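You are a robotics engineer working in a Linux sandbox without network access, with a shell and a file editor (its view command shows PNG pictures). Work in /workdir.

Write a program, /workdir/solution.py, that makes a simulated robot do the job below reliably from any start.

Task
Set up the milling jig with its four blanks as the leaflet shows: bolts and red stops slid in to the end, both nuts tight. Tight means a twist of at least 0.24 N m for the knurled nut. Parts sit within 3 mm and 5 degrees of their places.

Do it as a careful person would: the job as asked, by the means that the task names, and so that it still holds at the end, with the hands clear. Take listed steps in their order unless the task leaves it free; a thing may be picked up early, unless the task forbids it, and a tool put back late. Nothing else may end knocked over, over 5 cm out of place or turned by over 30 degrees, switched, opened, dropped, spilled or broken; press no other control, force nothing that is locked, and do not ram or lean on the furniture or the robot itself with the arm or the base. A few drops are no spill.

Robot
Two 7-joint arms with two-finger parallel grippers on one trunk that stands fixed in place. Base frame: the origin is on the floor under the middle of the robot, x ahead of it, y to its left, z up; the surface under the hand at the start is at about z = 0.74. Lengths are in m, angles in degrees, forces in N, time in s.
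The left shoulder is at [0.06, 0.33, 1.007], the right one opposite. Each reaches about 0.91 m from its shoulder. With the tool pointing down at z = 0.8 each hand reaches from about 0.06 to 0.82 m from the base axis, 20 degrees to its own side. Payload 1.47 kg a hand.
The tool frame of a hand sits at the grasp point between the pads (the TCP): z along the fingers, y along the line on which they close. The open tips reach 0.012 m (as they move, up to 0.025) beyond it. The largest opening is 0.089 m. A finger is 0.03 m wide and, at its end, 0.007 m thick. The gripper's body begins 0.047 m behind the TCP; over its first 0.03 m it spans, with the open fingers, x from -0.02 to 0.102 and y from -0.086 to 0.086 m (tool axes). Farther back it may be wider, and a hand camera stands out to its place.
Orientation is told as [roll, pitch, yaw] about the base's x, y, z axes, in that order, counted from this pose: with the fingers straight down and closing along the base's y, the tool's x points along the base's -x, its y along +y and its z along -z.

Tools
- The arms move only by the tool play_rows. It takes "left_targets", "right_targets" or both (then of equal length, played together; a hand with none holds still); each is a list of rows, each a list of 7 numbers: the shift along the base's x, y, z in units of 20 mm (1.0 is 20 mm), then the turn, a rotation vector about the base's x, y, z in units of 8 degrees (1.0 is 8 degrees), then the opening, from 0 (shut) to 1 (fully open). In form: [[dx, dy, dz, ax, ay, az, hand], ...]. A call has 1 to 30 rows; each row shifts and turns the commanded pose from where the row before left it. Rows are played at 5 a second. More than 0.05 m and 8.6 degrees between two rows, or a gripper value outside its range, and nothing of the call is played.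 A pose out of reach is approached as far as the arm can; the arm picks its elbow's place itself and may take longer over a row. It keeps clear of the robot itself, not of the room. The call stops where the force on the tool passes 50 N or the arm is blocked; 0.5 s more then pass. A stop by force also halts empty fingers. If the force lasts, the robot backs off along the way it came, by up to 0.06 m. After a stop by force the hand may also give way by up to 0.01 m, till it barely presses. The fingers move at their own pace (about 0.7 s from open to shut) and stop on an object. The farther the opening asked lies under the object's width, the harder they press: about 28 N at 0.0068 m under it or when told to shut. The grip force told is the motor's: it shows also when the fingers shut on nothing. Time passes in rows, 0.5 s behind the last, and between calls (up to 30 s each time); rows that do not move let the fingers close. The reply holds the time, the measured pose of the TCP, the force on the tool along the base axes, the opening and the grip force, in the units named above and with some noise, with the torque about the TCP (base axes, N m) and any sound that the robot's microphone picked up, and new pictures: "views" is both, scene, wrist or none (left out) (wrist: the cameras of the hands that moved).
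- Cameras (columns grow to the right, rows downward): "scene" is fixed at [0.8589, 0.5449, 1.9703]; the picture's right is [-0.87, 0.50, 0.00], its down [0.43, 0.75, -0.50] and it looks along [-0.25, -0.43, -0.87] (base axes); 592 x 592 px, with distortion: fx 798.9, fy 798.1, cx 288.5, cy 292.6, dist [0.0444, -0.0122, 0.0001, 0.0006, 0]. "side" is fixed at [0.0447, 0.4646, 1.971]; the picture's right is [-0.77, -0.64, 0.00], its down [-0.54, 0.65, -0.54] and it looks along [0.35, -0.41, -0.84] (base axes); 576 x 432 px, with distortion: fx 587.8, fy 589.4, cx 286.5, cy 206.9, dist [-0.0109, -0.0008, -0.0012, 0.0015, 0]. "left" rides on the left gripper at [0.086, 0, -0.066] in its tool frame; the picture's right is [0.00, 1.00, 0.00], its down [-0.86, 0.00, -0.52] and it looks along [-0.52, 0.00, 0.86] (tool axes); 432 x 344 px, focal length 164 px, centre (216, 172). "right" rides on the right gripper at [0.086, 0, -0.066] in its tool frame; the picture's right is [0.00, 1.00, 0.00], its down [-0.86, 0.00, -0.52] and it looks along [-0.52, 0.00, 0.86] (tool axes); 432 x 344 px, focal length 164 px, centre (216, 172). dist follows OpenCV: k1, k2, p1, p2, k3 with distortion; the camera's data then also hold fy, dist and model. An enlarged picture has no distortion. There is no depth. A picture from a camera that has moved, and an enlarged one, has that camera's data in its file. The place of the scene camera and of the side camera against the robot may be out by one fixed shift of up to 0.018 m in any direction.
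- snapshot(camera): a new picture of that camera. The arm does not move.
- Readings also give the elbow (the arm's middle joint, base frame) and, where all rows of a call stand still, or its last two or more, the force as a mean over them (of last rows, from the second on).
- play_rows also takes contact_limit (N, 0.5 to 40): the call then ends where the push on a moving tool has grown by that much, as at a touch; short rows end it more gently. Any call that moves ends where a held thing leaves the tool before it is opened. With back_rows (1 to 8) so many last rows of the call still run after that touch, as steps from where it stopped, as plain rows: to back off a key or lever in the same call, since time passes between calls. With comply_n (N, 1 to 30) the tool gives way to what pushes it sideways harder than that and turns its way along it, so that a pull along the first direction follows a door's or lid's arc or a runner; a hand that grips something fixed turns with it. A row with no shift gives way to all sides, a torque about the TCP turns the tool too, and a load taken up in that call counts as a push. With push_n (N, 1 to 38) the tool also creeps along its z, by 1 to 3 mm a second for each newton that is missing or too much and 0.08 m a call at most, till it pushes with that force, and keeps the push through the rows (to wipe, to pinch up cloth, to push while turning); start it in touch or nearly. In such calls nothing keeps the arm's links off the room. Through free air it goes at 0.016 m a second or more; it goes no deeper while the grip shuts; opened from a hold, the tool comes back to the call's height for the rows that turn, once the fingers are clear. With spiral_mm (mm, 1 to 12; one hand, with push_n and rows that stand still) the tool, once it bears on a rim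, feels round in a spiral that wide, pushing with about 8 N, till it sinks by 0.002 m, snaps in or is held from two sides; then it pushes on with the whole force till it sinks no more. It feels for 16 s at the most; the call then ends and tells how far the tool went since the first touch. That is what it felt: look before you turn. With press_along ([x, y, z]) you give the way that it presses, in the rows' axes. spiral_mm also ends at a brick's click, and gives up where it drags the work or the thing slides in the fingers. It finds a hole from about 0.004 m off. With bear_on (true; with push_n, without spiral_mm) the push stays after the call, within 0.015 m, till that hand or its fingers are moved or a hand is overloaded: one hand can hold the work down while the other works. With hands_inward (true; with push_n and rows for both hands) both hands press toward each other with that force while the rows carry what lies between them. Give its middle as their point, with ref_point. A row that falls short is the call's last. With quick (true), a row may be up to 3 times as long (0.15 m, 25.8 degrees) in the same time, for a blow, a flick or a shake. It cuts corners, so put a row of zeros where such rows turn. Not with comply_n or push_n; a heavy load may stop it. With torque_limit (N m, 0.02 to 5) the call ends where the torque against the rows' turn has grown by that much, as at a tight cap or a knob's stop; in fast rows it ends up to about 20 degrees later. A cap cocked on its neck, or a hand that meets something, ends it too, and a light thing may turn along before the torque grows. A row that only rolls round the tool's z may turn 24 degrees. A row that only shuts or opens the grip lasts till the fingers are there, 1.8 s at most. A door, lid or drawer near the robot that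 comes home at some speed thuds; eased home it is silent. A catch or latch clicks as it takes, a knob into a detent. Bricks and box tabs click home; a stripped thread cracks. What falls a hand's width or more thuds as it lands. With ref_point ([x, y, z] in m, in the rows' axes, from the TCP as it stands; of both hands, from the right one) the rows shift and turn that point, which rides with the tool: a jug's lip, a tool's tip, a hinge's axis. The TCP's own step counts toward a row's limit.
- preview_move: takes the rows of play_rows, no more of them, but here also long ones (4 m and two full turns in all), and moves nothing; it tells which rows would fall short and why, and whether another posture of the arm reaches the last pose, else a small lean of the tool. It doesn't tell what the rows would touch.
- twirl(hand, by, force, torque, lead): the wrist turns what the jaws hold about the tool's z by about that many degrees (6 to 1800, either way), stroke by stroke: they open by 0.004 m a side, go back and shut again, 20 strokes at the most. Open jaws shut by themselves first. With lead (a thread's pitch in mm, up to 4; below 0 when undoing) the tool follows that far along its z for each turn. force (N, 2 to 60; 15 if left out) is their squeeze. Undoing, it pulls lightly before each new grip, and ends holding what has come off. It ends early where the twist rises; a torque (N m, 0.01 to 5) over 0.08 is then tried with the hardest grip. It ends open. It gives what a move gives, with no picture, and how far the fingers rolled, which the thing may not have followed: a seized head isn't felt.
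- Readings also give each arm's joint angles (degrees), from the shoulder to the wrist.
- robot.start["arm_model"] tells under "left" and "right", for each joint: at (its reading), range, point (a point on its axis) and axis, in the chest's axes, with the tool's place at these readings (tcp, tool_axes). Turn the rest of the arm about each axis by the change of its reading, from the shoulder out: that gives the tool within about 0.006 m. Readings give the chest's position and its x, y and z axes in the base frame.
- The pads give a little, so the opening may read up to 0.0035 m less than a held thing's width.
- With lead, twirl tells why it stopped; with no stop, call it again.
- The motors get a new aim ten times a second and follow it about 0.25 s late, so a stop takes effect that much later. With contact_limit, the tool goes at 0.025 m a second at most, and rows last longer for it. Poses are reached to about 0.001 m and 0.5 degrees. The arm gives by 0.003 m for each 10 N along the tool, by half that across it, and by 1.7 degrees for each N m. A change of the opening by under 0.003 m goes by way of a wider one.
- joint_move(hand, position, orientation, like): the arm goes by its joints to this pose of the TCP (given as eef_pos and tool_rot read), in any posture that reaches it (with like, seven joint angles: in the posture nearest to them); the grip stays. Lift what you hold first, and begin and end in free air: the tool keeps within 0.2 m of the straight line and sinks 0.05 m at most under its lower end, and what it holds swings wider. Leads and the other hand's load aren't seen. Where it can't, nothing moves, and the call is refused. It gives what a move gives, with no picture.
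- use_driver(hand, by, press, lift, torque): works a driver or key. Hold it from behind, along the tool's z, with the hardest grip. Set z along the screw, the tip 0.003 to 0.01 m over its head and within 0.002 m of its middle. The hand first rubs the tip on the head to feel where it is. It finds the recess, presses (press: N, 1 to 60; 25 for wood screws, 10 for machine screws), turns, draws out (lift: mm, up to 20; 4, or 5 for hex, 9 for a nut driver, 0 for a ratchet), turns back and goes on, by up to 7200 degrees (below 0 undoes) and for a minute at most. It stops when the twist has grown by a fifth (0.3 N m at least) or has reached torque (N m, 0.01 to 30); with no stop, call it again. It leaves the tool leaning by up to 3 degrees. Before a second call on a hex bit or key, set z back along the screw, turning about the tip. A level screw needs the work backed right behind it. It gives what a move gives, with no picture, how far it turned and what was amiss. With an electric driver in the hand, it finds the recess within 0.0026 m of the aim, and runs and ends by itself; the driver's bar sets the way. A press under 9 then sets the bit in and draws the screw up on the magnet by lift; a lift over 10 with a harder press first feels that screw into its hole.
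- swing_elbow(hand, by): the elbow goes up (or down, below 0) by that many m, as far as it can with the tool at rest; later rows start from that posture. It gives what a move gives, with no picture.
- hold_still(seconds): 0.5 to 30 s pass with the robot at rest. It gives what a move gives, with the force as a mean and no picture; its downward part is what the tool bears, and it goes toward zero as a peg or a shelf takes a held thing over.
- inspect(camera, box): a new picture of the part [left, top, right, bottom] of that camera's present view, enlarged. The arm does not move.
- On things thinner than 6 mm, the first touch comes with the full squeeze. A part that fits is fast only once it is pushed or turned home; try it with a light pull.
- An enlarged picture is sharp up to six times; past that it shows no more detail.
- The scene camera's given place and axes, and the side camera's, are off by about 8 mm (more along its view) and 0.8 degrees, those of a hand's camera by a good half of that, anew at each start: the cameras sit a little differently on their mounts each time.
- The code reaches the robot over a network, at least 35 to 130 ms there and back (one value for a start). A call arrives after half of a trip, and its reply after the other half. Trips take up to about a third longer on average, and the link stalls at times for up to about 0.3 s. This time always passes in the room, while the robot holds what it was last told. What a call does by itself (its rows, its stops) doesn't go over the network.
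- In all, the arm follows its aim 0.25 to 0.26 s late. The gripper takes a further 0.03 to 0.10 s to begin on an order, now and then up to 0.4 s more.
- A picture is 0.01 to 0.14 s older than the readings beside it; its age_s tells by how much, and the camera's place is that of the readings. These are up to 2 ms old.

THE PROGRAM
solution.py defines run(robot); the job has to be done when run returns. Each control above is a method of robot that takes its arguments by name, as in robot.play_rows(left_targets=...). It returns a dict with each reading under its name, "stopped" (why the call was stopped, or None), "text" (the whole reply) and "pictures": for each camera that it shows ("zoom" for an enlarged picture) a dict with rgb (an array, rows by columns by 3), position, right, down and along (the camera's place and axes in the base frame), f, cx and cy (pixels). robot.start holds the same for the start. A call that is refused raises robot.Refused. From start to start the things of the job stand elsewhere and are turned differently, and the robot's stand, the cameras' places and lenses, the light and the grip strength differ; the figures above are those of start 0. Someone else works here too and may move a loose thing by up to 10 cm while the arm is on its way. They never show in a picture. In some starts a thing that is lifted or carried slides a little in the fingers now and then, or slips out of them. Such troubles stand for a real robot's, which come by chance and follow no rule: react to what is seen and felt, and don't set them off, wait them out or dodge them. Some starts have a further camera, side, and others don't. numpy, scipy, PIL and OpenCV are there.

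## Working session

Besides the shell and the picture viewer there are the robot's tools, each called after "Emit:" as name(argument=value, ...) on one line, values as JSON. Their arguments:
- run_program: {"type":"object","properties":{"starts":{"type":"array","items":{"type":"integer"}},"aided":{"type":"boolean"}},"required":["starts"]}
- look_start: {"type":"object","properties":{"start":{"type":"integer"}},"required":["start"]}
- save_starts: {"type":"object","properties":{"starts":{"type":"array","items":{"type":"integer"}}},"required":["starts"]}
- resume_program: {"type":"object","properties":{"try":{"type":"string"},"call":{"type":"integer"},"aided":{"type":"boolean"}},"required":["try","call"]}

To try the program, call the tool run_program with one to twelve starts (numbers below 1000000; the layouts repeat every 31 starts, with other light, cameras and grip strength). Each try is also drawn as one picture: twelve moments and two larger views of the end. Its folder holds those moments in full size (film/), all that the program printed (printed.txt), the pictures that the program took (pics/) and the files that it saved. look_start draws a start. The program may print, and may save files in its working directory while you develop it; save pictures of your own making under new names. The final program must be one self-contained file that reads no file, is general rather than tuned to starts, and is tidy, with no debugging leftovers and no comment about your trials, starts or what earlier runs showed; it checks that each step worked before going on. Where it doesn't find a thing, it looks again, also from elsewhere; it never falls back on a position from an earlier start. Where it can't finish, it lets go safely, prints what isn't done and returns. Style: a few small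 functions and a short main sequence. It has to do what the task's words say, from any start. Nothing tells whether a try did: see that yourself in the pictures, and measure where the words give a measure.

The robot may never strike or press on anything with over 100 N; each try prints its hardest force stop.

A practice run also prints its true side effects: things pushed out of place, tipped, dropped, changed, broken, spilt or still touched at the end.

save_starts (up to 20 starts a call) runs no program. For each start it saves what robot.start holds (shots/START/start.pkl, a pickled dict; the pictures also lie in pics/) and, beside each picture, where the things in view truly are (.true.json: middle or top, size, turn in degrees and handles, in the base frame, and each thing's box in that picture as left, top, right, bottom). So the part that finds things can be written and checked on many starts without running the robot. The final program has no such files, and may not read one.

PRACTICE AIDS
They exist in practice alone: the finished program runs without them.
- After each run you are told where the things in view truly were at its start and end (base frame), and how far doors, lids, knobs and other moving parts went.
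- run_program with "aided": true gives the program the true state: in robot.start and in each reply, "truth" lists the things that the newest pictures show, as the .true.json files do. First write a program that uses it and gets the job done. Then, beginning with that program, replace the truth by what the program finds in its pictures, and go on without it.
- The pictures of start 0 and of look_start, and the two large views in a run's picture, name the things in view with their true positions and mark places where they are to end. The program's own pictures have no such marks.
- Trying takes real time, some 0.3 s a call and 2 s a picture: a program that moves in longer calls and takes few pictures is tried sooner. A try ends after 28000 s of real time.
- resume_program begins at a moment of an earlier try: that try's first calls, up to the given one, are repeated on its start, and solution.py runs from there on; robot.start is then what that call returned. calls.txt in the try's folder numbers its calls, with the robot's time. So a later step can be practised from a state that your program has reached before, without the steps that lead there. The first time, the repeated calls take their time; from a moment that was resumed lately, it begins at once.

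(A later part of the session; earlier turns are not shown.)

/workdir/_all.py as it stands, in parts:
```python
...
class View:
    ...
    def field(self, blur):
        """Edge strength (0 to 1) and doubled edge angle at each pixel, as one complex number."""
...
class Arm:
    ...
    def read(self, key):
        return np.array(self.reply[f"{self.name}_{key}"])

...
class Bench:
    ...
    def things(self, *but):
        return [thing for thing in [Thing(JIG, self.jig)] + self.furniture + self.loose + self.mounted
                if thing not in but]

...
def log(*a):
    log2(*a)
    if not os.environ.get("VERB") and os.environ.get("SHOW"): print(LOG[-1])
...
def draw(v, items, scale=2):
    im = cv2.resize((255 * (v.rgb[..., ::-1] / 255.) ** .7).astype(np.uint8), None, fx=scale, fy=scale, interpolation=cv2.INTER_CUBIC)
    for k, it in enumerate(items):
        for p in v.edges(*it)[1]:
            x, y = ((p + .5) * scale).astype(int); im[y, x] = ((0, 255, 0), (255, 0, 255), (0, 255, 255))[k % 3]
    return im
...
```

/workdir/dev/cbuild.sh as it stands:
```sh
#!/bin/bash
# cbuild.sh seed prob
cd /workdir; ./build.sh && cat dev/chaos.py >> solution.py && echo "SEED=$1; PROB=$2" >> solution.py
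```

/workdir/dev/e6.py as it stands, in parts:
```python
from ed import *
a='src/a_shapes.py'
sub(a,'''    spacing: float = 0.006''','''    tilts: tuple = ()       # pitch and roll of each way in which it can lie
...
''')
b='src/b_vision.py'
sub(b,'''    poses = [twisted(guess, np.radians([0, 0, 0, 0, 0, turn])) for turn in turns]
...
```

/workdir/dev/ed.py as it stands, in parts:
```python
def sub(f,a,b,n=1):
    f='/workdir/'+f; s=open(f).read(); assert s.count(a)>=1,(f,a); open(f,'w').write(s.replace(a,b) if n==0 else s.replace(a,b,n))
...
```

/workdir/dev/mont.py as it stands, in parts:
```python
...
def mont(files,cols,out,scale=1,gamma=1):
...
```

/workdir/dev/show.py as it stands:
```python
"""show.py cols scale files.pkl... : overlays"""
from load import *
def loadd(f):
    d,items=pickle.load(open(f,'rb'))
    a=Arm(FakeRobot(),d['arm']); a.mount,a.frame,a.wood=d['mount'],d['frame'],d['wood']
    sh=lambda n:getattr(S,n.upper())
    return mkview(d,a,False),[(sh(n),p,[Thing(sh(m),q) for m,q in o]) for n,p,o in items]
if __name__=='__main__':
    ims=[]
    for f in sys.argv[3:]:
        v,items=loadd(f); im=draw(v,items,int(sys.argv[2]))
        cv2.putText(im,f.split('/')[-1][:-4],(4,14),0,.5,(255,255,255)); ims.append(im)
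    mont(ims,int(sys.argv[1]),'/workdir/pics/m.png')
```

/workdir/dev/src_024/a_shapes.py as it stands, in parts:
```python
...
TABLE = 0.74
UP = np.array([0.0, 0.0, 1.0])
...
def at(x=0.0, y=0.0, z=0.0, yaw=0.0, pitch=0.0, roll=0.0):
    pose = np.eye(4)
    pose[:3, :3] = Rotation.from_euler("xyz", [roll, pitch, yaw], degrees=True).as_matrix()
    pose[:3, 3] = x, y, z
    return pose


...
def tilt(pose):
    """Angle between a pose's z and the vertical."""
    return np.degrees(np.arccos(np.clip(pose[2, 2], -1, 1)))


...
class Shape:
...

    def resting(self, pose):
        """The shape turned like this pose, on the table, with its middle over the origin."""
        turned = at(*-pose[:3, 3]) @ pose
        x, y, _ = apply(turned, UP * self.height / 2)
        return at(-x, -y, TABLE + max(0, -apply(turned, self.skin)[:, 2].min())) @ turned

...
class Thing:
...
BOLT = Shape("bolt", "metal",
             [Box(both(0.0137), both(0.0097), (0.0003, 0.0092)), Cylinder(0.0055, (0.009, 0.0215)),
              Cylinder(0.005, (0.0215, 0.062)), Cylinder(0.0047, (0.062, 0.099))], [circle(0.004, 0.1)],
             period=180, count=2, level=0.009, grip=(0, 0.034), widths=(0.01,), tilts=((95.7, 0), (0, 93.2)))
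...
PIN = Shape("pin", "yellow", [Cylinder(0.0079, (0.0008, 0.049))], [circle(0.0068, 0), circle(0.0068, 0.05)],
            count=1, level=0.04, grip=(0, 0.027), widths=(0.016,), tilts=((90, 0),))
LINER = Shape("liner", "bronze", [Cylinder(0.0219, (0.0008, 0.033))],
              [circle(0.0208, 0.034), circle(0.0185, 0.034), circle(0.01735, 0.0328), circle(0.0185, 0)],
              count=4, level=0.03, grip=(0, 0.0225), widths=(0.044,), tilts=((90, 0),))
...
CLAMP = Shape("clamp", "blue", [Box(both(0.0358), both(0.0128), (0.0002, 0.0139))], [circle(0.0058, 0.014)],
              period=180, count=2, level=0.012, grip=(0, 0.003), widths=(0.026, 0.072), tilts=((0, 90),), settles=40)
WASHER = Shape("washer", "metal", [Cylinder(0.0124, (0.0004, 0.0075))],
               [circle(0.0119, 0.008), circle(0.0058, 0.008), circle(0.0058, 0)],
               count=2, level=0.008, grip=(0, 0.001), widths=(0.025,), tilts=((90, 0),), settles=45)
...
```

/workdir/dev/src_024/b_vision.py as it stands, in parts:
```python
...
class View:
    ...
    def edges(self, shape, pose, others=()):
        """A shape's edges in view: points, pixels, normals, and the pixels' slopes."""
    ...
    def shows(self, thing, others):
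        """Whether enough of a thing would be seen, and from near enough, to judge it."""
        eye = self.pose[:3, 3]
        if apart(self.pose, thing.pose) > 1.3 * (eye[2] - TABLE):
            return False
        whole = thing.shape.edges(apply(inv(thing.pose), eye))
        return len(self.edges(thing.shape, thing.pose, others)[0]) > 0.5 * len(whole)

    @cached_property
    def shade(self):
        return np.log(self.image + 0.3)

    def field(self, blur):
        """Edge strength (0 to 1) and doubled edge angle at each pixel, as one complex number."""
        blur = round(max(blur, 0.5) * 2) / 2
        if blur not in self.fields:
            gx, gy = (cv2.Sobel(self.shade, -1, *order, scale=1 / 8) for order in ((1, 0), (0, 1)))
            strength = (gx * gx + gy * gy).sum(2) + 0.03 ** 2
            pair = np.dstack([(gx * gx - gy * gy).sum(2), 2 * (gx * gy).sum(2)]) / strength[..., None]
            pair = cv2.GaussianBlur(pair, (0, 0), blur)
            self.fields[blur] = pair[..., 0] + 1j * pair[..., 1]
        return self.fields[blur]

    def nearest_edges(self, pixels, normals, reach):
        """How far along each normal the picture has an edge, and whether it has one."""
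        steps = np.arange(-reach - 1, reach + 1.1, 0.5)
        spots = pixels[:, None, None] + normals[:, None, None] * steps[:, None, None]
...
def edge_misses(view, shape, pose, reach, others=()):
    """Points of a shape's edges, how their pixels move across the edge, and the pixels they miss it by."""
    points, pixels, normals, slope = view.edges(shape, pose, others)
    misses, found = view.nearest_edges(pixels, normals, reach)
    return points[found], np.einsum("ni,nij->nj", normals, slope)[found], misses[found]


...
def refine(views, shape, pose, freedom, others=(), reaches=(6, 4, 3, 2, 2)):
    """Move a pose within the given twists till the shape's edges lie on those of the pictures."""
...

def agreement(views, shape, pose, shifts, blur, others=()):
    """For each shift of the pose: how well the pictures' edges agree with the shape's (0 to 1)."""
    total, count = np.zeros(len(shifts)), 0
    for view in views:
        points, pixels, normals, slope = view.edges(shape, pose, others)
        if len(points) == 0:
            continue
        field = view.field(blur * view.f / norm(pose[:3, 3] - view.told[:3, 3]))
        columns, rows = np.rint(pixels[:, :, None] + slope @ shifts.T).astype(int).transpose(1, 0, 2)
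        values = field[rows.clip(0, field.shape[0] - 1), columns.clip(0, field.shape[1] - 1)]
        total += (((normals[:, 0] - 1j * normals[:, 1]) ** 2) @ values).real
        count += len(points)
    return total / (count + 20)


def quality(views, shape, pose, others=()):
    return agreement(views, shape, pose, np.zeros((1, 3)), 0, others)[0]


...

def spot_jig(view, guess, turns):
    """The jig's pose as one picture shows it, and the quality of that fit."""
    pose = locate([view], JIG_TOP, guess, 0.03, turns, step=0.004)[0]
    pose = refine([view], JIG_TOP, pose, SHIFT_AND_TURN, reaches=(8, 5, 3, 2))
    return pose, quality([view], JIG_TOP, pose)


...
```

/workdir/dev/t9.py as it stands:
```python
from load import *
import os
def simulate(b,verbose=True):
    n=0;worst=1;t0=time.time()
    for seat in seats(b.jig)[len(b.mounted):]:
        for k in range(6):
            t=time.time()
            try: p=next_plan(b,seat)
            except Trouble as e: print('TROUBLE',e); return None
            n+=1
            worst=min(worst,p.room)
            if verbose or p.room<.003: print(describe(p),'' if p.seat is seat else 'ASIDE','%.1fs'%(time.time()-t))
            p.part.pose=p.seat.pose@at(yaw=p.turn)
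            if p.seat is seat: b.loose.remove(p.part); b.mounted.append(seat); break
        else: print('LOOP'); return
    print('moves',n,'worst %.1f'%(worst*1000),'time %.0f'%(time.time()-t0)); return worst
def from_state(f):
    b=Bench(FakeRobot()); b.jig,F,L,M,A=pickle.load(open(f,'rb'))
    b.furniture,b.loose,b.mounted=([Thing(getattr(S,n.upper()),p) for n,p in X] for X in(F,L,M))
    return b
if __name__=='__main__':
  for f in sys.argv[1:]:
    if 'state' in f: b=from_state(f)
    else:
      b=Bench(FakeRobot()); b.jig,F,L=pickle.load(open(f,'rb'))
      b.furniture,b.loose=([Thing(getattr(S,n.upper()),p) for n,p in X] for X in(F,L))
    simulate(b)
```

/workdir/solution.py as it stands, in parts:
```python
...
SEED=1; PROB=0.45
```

```bash
cd /workdir/dev; F=""; for r in 62 64 71 72 73; do F="$F $(ls /workdir/runs/026_start$r/d*_lost_[bl]*.pkl | tail -3)"; done; F="$(ls /workdir/runs/026_start62/d*_lost_[bl]*.pkl | head -3) $(for r in 64 71 72 73; do ls /workdir/runs/026_start$r/d*_lost_[bl]*.pkl | tail -3; done)"; python show.py 3 1 $F; python -c "
import cv2; im=cv2.imread('/workdir/pics/m.png'); print(im.shape)"
```

```text
(1720, 1296, 3)
```

View /workdir/pics/m.png

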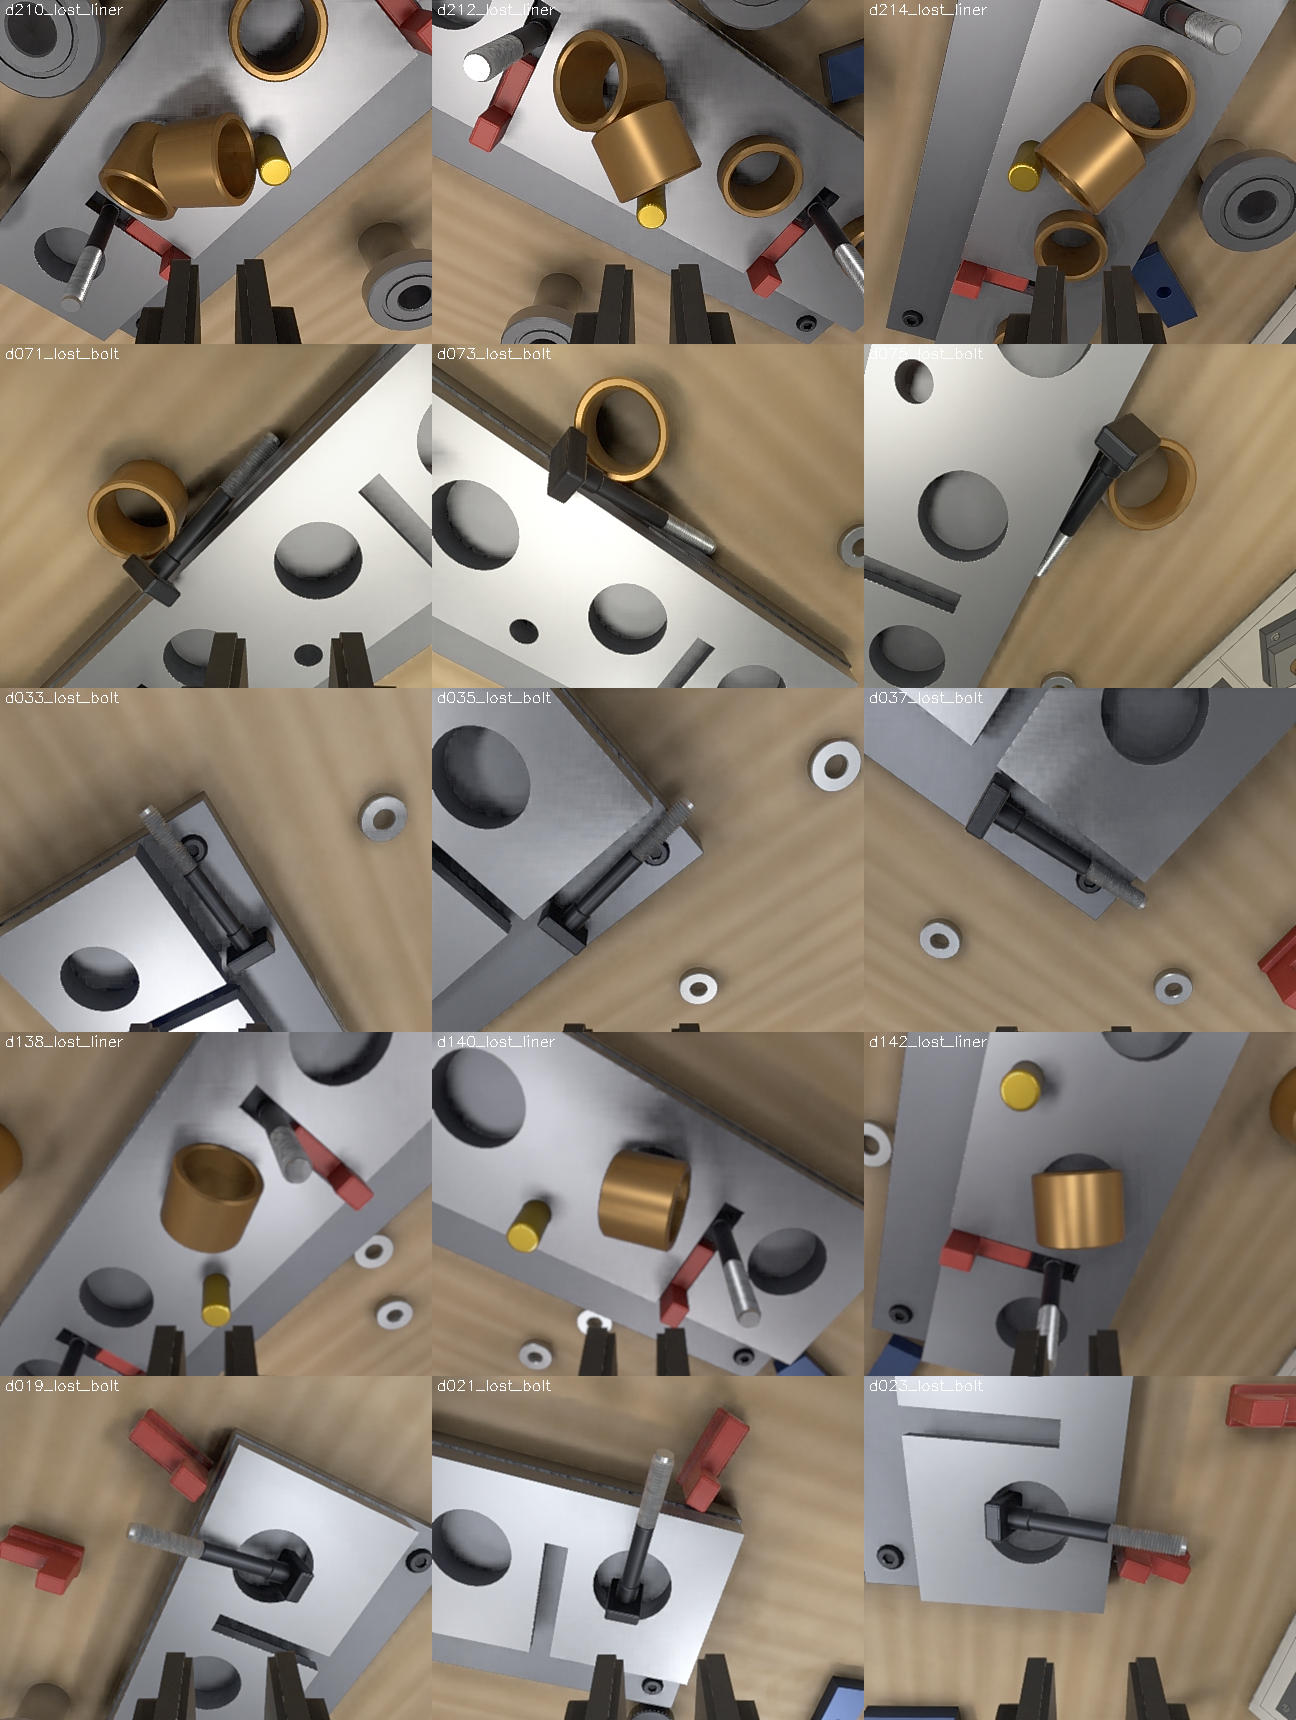

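```bash
cd /workdir
cd dev; cat > /tmp/e2.py <<'EOF'
from ed import *
sub('src/b_vision.py','def agreement(views, shape, pose, shifts, blur, others=()):','def agreement(views, shape, pose, shifts, blur, others=(), stride=1):')
sub('src/b_vision.py','''        points, pixels, normals, slope = view.edges(shape, pose, others)
        if len(points) == 0:''','''        points, pixels, normals, slope = (column[::stride] for column in view.edges(shape, pose, others))
        if len(points) == 0:''')
sub('src/b_vision.py','return total / (count + 20)','return total / (count + 20 / stride)')
sub('src/b_vision.py','def spot_jig(','''def locate_anyhow(views, shape, point, others):
    """The pose of a thing that lies or leans in any way near this point, and the quality of that fit."""
    grid = np.array(list(product(*(spaced(-span, span, 0.005) for span in (0.04, 0.04, 0.03)))))
    poses = [at(*point) @ attitude for attitude in shape.attitudes]
    scores = np.array([agreement(views, shape, pose, grid, 0.0025, stride=4) for pose in poses])
    fits = []
    for i in np.argsort(-scores.max(1))[:NBEST]:
        pose = at(*grid[scores[i].argmax()]) @ poses[i]
        pose = refine(views, shape, pose, np.eye(6), others, reaches=(12, 9, 7, 5, 4, 3, 2, 2))
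        fits.append((pose, quality(views, shape, pose, others)))
    return max(fits, key=lambda fit: fit[1])
NBEST = 30


def spot_jig(''')
sub('src/a_shapes.py','''    def resting(self, pose):''','''    @cached_property
    def attitudes(self):
        """It turned in all ways, in even steps, with its middle at the origin."""
        middle = UP * self.height / 2
        step = np.degrees(0.009 / norm(self.skin - middle, axis=1).max())
        spins = range(0, self.period or 1, 60 if self is BOLT else 20)
        return [at(yaw=yaw, pitch=pitch) @ at(*-middle, spin)
                for pitch in spaced(0, 90 if self in (PIN, LINER, CLAMP, WASHER) else 180, step)
                for yaw in spaced(0, 360, step / max(np.sin(np.radians(pitch)), 1e-3))[1:] for spin in spins]

    def resting(self, pose):''')
EOF
PYTHONPATH=. python /tmp/e2.py; cat > t23.py <<'EOF'
"""6-DoF search on the lost parts"""
from show import *
from t9 import from_state
import re
rng=np.random.default_rng(0); ims=[]
for r in sys.argv[2:]:
    D=f'/workdir/runs/{r}'; b=from_state(sorted(glob.glob(D+'/state*'))[-1])
    lost=[np.array(m.split(),float) for m in re.findall(r'=== LOST \w+ \w+ \[([^\]]*)\]',open(D+'/log.txt').read())]
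    F=[f for f in sorted(glob.glob(D+'/d*_lost_*.pkl')) if 'wide' not in f]
    for k,c in enumerate(lost):
        V=[loadd(f)[0] for f in F[3*k:3*k+3]]; shape=getattr(S,F[3*k].split('_')[-1][:-4].upper())
        if sys.argv[1]!='same': shape=getattr(S,sys.argv[1].upper())
        for use in (V[::2],V):
            p=np.r_[c[:2]+rng.uniform(-.035,.035,2),TABLE+.037]; t=time.time()
            pose,q=locate_anyhow(use,shape,p,b.things()); T=Thing(shape,pose)
            print(r,shape.name,len(shape.attitudes),len(use),'q %.2f'%q,np.round([quality([v],shape,pose,b.things()) for v in V],2),'off',((T.middle-c)*1000).round(0),'tilt %.0f'%tilt(pose),'%.0fs'%(time.time()-t),flush=True)
        ims+=[draw(v,[(shape,pose,b.things())],1) for v in V]
mont(ims,6,'/workdir/pics/m.png')
EOF
python t23.py same 026_start62 026_start64 026_start71 026_start72 026_start73
```

```text
026_start62 liner 74 2 q 0.51 [0.33 0.38 0.48] off [ 17. -63. -34.] tilt 22 11s
026_start62 liner 74 3 q 0.34 [0.05 0.49 0.42] off [  9.  -7. -27.] tilt 67 15s
026_start62 liner 74 2 q 0.75 [0.7  0.69 0.77] off [ 3.  3. -1.] tilt 39 12s
026_start62 liner 74 3 q 0.75 [0.69 0.71 0.77] off [ 4.  3. -1.] tilt 39 21s
026_start64 bolt 1350 2 q 0.32 [0.34 0.22 0.25] off [ 2. -1.  3.] tilt 146 64s
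026_start64 bolt 1350 3 q 0.49 [0.42 0.48 0.5 ] off [ 1.  1. -1.] tilt 118 87s
026_start71 bolt 1350 2 q 0.51 [0.48 0.39 0.52] off [6. 7. 0.] tilt 93 51s
026_start71 bolt 1350 3 q 0.49 [0.48 0.43 0.51] off [6. 7. 0.] tilt 93 79s
026_start72 liner 74 2 q 0.76 [0.74 0.71 0.72] off [ 2. -1. -0.] tilt 90 13s
026_start72 liner 74 3 q 0.77 [0.76 0.72 0.73] off [ 2. -1. -1.] tilt 90 23s
026_start72 liner 74 2 q 0.80 [0.77 0.7  0.77] off [ 2. -1. -0.] tilt 73 14s
026_start72 liner 74 3 q 0.78 [0.77 0.7  0.77] off [ 2. -1. -0.] tilt 73 20s
026_start73 bolt 1350 2 q 0.50 [0.46 0.57 0.49] off [-2.  7. -1.] tilt 72 53s
026_start73 bolt 1350 3 q 0.30 [0.27 0.24 0.35] off [ 14.  47. -19.] tilt 107 87s
```

```bash
cd /workdir/dev; cat > t24.py <<'EOF'
"""coarse stage variants: rank of the true pose"""
from show import *
from t9 import from_state
import re,os
def cases():
    out=[]
    for r,k,shape,seed in (('62',0,LINER,None),('62',1,LINER,None),('64',0,BOLT,None),('71',0,BOLT,None),('72',1,LINER,None),('73',0,BOLT,None)):
        D=f'/workdir/runs/026_start{r}'; b=from_state(sorted(glob.glob(D+'/state*'))[-1])
        c=[np.array(m.split(),float) for m in re.findall(r'=== LOST \w+ \w+ \[([^\]]*)\]',open(D+'/log.txt').read())][k]
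        F=[f for f in sorted(glob.glob(D+'/d*_lost_*.pkl')) if 'wide' not in f][3*k:3*k+3]
        out.append((r,shape,c,[loadd(f)[0] for f in F],b.things()))
    return out
def exact(view,points,pixels,slope,shifts):
    P=view.pose; depth=(points-P[:3,3])@P[:3,2]
    move=(slope.astype('f4')@shifts.T.astype('f4'))/(1+np.outer(1/depth,shifts@P[:3,2]).astype('f4'))[:,None]
    c,r=(pixels.astype('f4')[:,:,None]+move+.5).astype(int).transpose(1,0,2)
    return r.clip(0,343),c.clip(0,431)
def maps(view,rad,mode):
    key=(rad,mode)
    if key not in view.fields:
        f=view.field(1.0 if 's' in mode else 0)
        R=np.array([cv2.dilate(np.maximum(0,(f*np.exp(-2j*np.pi*k/12)).real).astype('f4'),cv2.getStructuringElement(cv2.MORPH_ELLIPSE,(2*rad+1,)*2)) for k in range(12)])
        R=np.array([cv2.GaussianBlur(x,(0,0),rad/3) for x in R])
        if 'm' in mode: R=R-R.mean(0)
        if 'p' in mode: R=R-np.roll(R,6,0)*.5
        if 'q' in mode: R=R**2; R=R-np.roll(R,6,0)*.5
        view.fields[key]=R
    return view.fields[key]
def score(views,shape,pose,grid,modes):
    tot={m:0 for m in modes}; n=0
    for v in views:
        points,pixels,normals,slope=(c[::4] for c in v.edges(shape,pose))
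        r,c=exact(v,points,pixels,slope,grid); n+=len(points); px=v.f/norm(pose[:3,3]-v.told[:3,3])
        k=np.rint(np.arctan2(normals[:,1],normals[:,0])/np.pi*12).astype(int)%12
        for m in modes:
            if m=='blur': tot[m]=tot[m]+(((normals[:,0]-1j*normals[:,1])**2)@v.field(.0025*px)[r,c]).real
            else: tot[m]=tot[m]+maps(v,5,m)[k[:,None],r,c].sum(0)
    return [tot[m]/(n+5) for m in modes]
if __name__=='__main__':
  rng=np.random.default_rng(1); modes=['blur','d','dm','dp','sdp','dq']; print(modes)
  for r,shape,c,V,others in cases():
    for use in (V[::2],V):
        p=np.r_[c[:2]+rng.uniform(-.035,.035,2),TABLE+.037]; t=time.time()
        grid=np.array(list(product(*(spaced(-s,s,.005) for s in(.04,.04,.03)))))
        poses=[at(*p)@a for a in shape.attitudes[::3 if shape is BOLT else 1]]
        Sc=np.array([score(use,shape,P,grid,modes) for P in poses]); out=''
        for j,m in enumerate(modes):
            best=Sc[:,j].max(1); order=np.argsort(-best)
            d=np.array([norm(p+grid[Sc[i,j].argmax()]-c) for i in order]); good=np.flatnonzero(d<.012); bad=np.flatnonzero(d>=.012)
            out+=' | %3s %.2f/%.2f'%(good[0] if len(good) else '-',best[order[good[0]]] if len(good) else 0,best[order[bad[0]]])
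        print(r,shape.name,len(use),out,'%.0fs'%(time.time()-t),flush=True)
EOF
timeout 580 python t24.py
```

```text
['blur', 'd', 'dm', 'dp', 'sdp', 'dq']
62 liner 2  |   5 0.30/0.39 |   1 0.86/0.86 |   3 0.24/0.29 |   2 0.63/0.71 |   2 0.63/0.72 |   1 0.64/0.74 11s
62 liner 3  |   5 0.25/0.34 |   0 0.86/0.84 |   2 0.23/0.27 |   1 0.60/0.66 |   1 0.61/0.67 |   1 0.62/0.68 13s
62 liner 2  |   0 0.43/0.30 |   0 0.88/0.84 |   0 0.31/0.26 |   0 0.73/0.60 |   0 0.77/0.59 |   0 0.77/0.58 8s
62 liner 3  |   0 0.46/0.34 |   0 0.91/0.82 |   0 0.32/0.24 |   0 0.75/0.62 |   0 0.78/0.65 |   0 0.80/0.65 15s
64 bolt 2  |   1 0.20/0.20 |   0 0.76/0.73 |   4 0.18/0.21 |   1 0.51/0.52 |   1 0.48/0.49 |   0 0.48/0.48 43s
64 bolt 3  |   0 0.21/0.21 |   0 0.79/0.73 |   1 0.18/0.19 |   0 0.51/0.49 |   1 0.46/0.47 |   0 0.47/0.46 55s
71 bolt 2  |  11 0.18/0.22 |   0 0.83/0.82 |   6 0.16/0.18 |   0 0.53/0.52 |   0 0.50/0.50 |   0 0.51/0.50 39s
71 bolt 3  |  18 0.16/0.20 |   0 0.88/0.82 |  11 0.15/0.18 |   0 0.55/0.52 |   0 0.52/0.50 |   0 0.54/0.49 57s
72 liner 2  |   0 0.36/0.30 |   0 0.85/0.74 |   0 0.32/0.21 |   0 0.68/0.65 |   0 0.69/0.57 |   0 0.68/0.53 10s
72 liner 3  |   0 0.34/0.23 |   0 0.89/0.69 |   0 0.30/0.21 |   0 0.68/0.47 |   0 0.69/0.45 |   0 0.69/0.41 14s
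73 bolt 2  |  20 0.15/0.20 |   0 0.84/0.75 |   6 0.15/0.21 |   0 0.53/0.47 |   0 0.49/0.44 |   0 0.50/0.44 37s
73 bolt 3  |   8 0.18/0.22 |   0 0.88/0.79 |  31 0.16/0.22 |   0 0.56/0.51 |   0 0.53/0.46 |   0 0.56/0.45 46s
```

```bash
cd /workdir && wc -l src/*.py && cat build.sh && ls dev
```

```text
  301 src/a_shapes.py
  274 src/b_vision.py
  204 src/c_arm.py
  102 src/d_bench.py
  314 src/e_plan.py
  355 src/f_act.py
  148 src/g_main.py
 1698 total
#!/bin/bash
# ./build.sh [state.pkl] -> dev solution ; ./build.sh final -> clean solution
cd /workdir
if [ "$1" = final ]; then
  cat src/[a-h]_*.py | grep -v '# DBG$' > solution.py
else
  cat src/[a-h]_*.py dev/logs.py > solution.py
  [ -n "$1" ] && python -c "print('RESUME =',repr(open('$1','rb').read()))" >> solution.py
  [ -n "$2" ] && echo "LIMIT = $2" >> solution.py
fi
python -c "import ast;ast.parse(open('solution.py').read())"; wc solution.py
base.py
brief.py
cbuild.sh
chaos.py
drop_019_start5_d008_slip.pkl
drop_020_start0_d078_slip.pkl
drop_020_start10_d032_slip.pkl
drop_020_start10_d052_slip.pkl
drop_020_start15_d024_slip.pkl
drop_020_start15_d026_slip.pkl
drop_020_start15_d057_slip.pkl
drop_020_start15_d059_slip.pkl
drop_020_start5_d048_slip.pkl
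drop_020_start7_d024_slip.pkl
drop_020_start7_d026_slip.pkl
drop_020_start9_d062_slip.pkl
drop_020_start9_d080_slip.pkl
drops.py
e5.py
e6.py
ed.py
fit0.py
geo.py
good_013.py
good_020.py
good_024.py
jigfit.py
load.py
logs.py
mainsurvey.py
map_007_start0.pkl
map_007_start3.pkl
mont.py
partfit.py
show.py
src_020
src_024
sum.sh
t1.py
t10.py
t11.py
t12.py
t13.py
t14.py
t15.py
t16.py
t17.py
t18.py
t19.py
t2.py
t20.py
t21.py
t22.py
t23.py
t24.py
t3.py
t4.py
t5.py
t6.py
t7.py
t8.py
t9.py
tbuild.sh
topple.py
x1.npy
```

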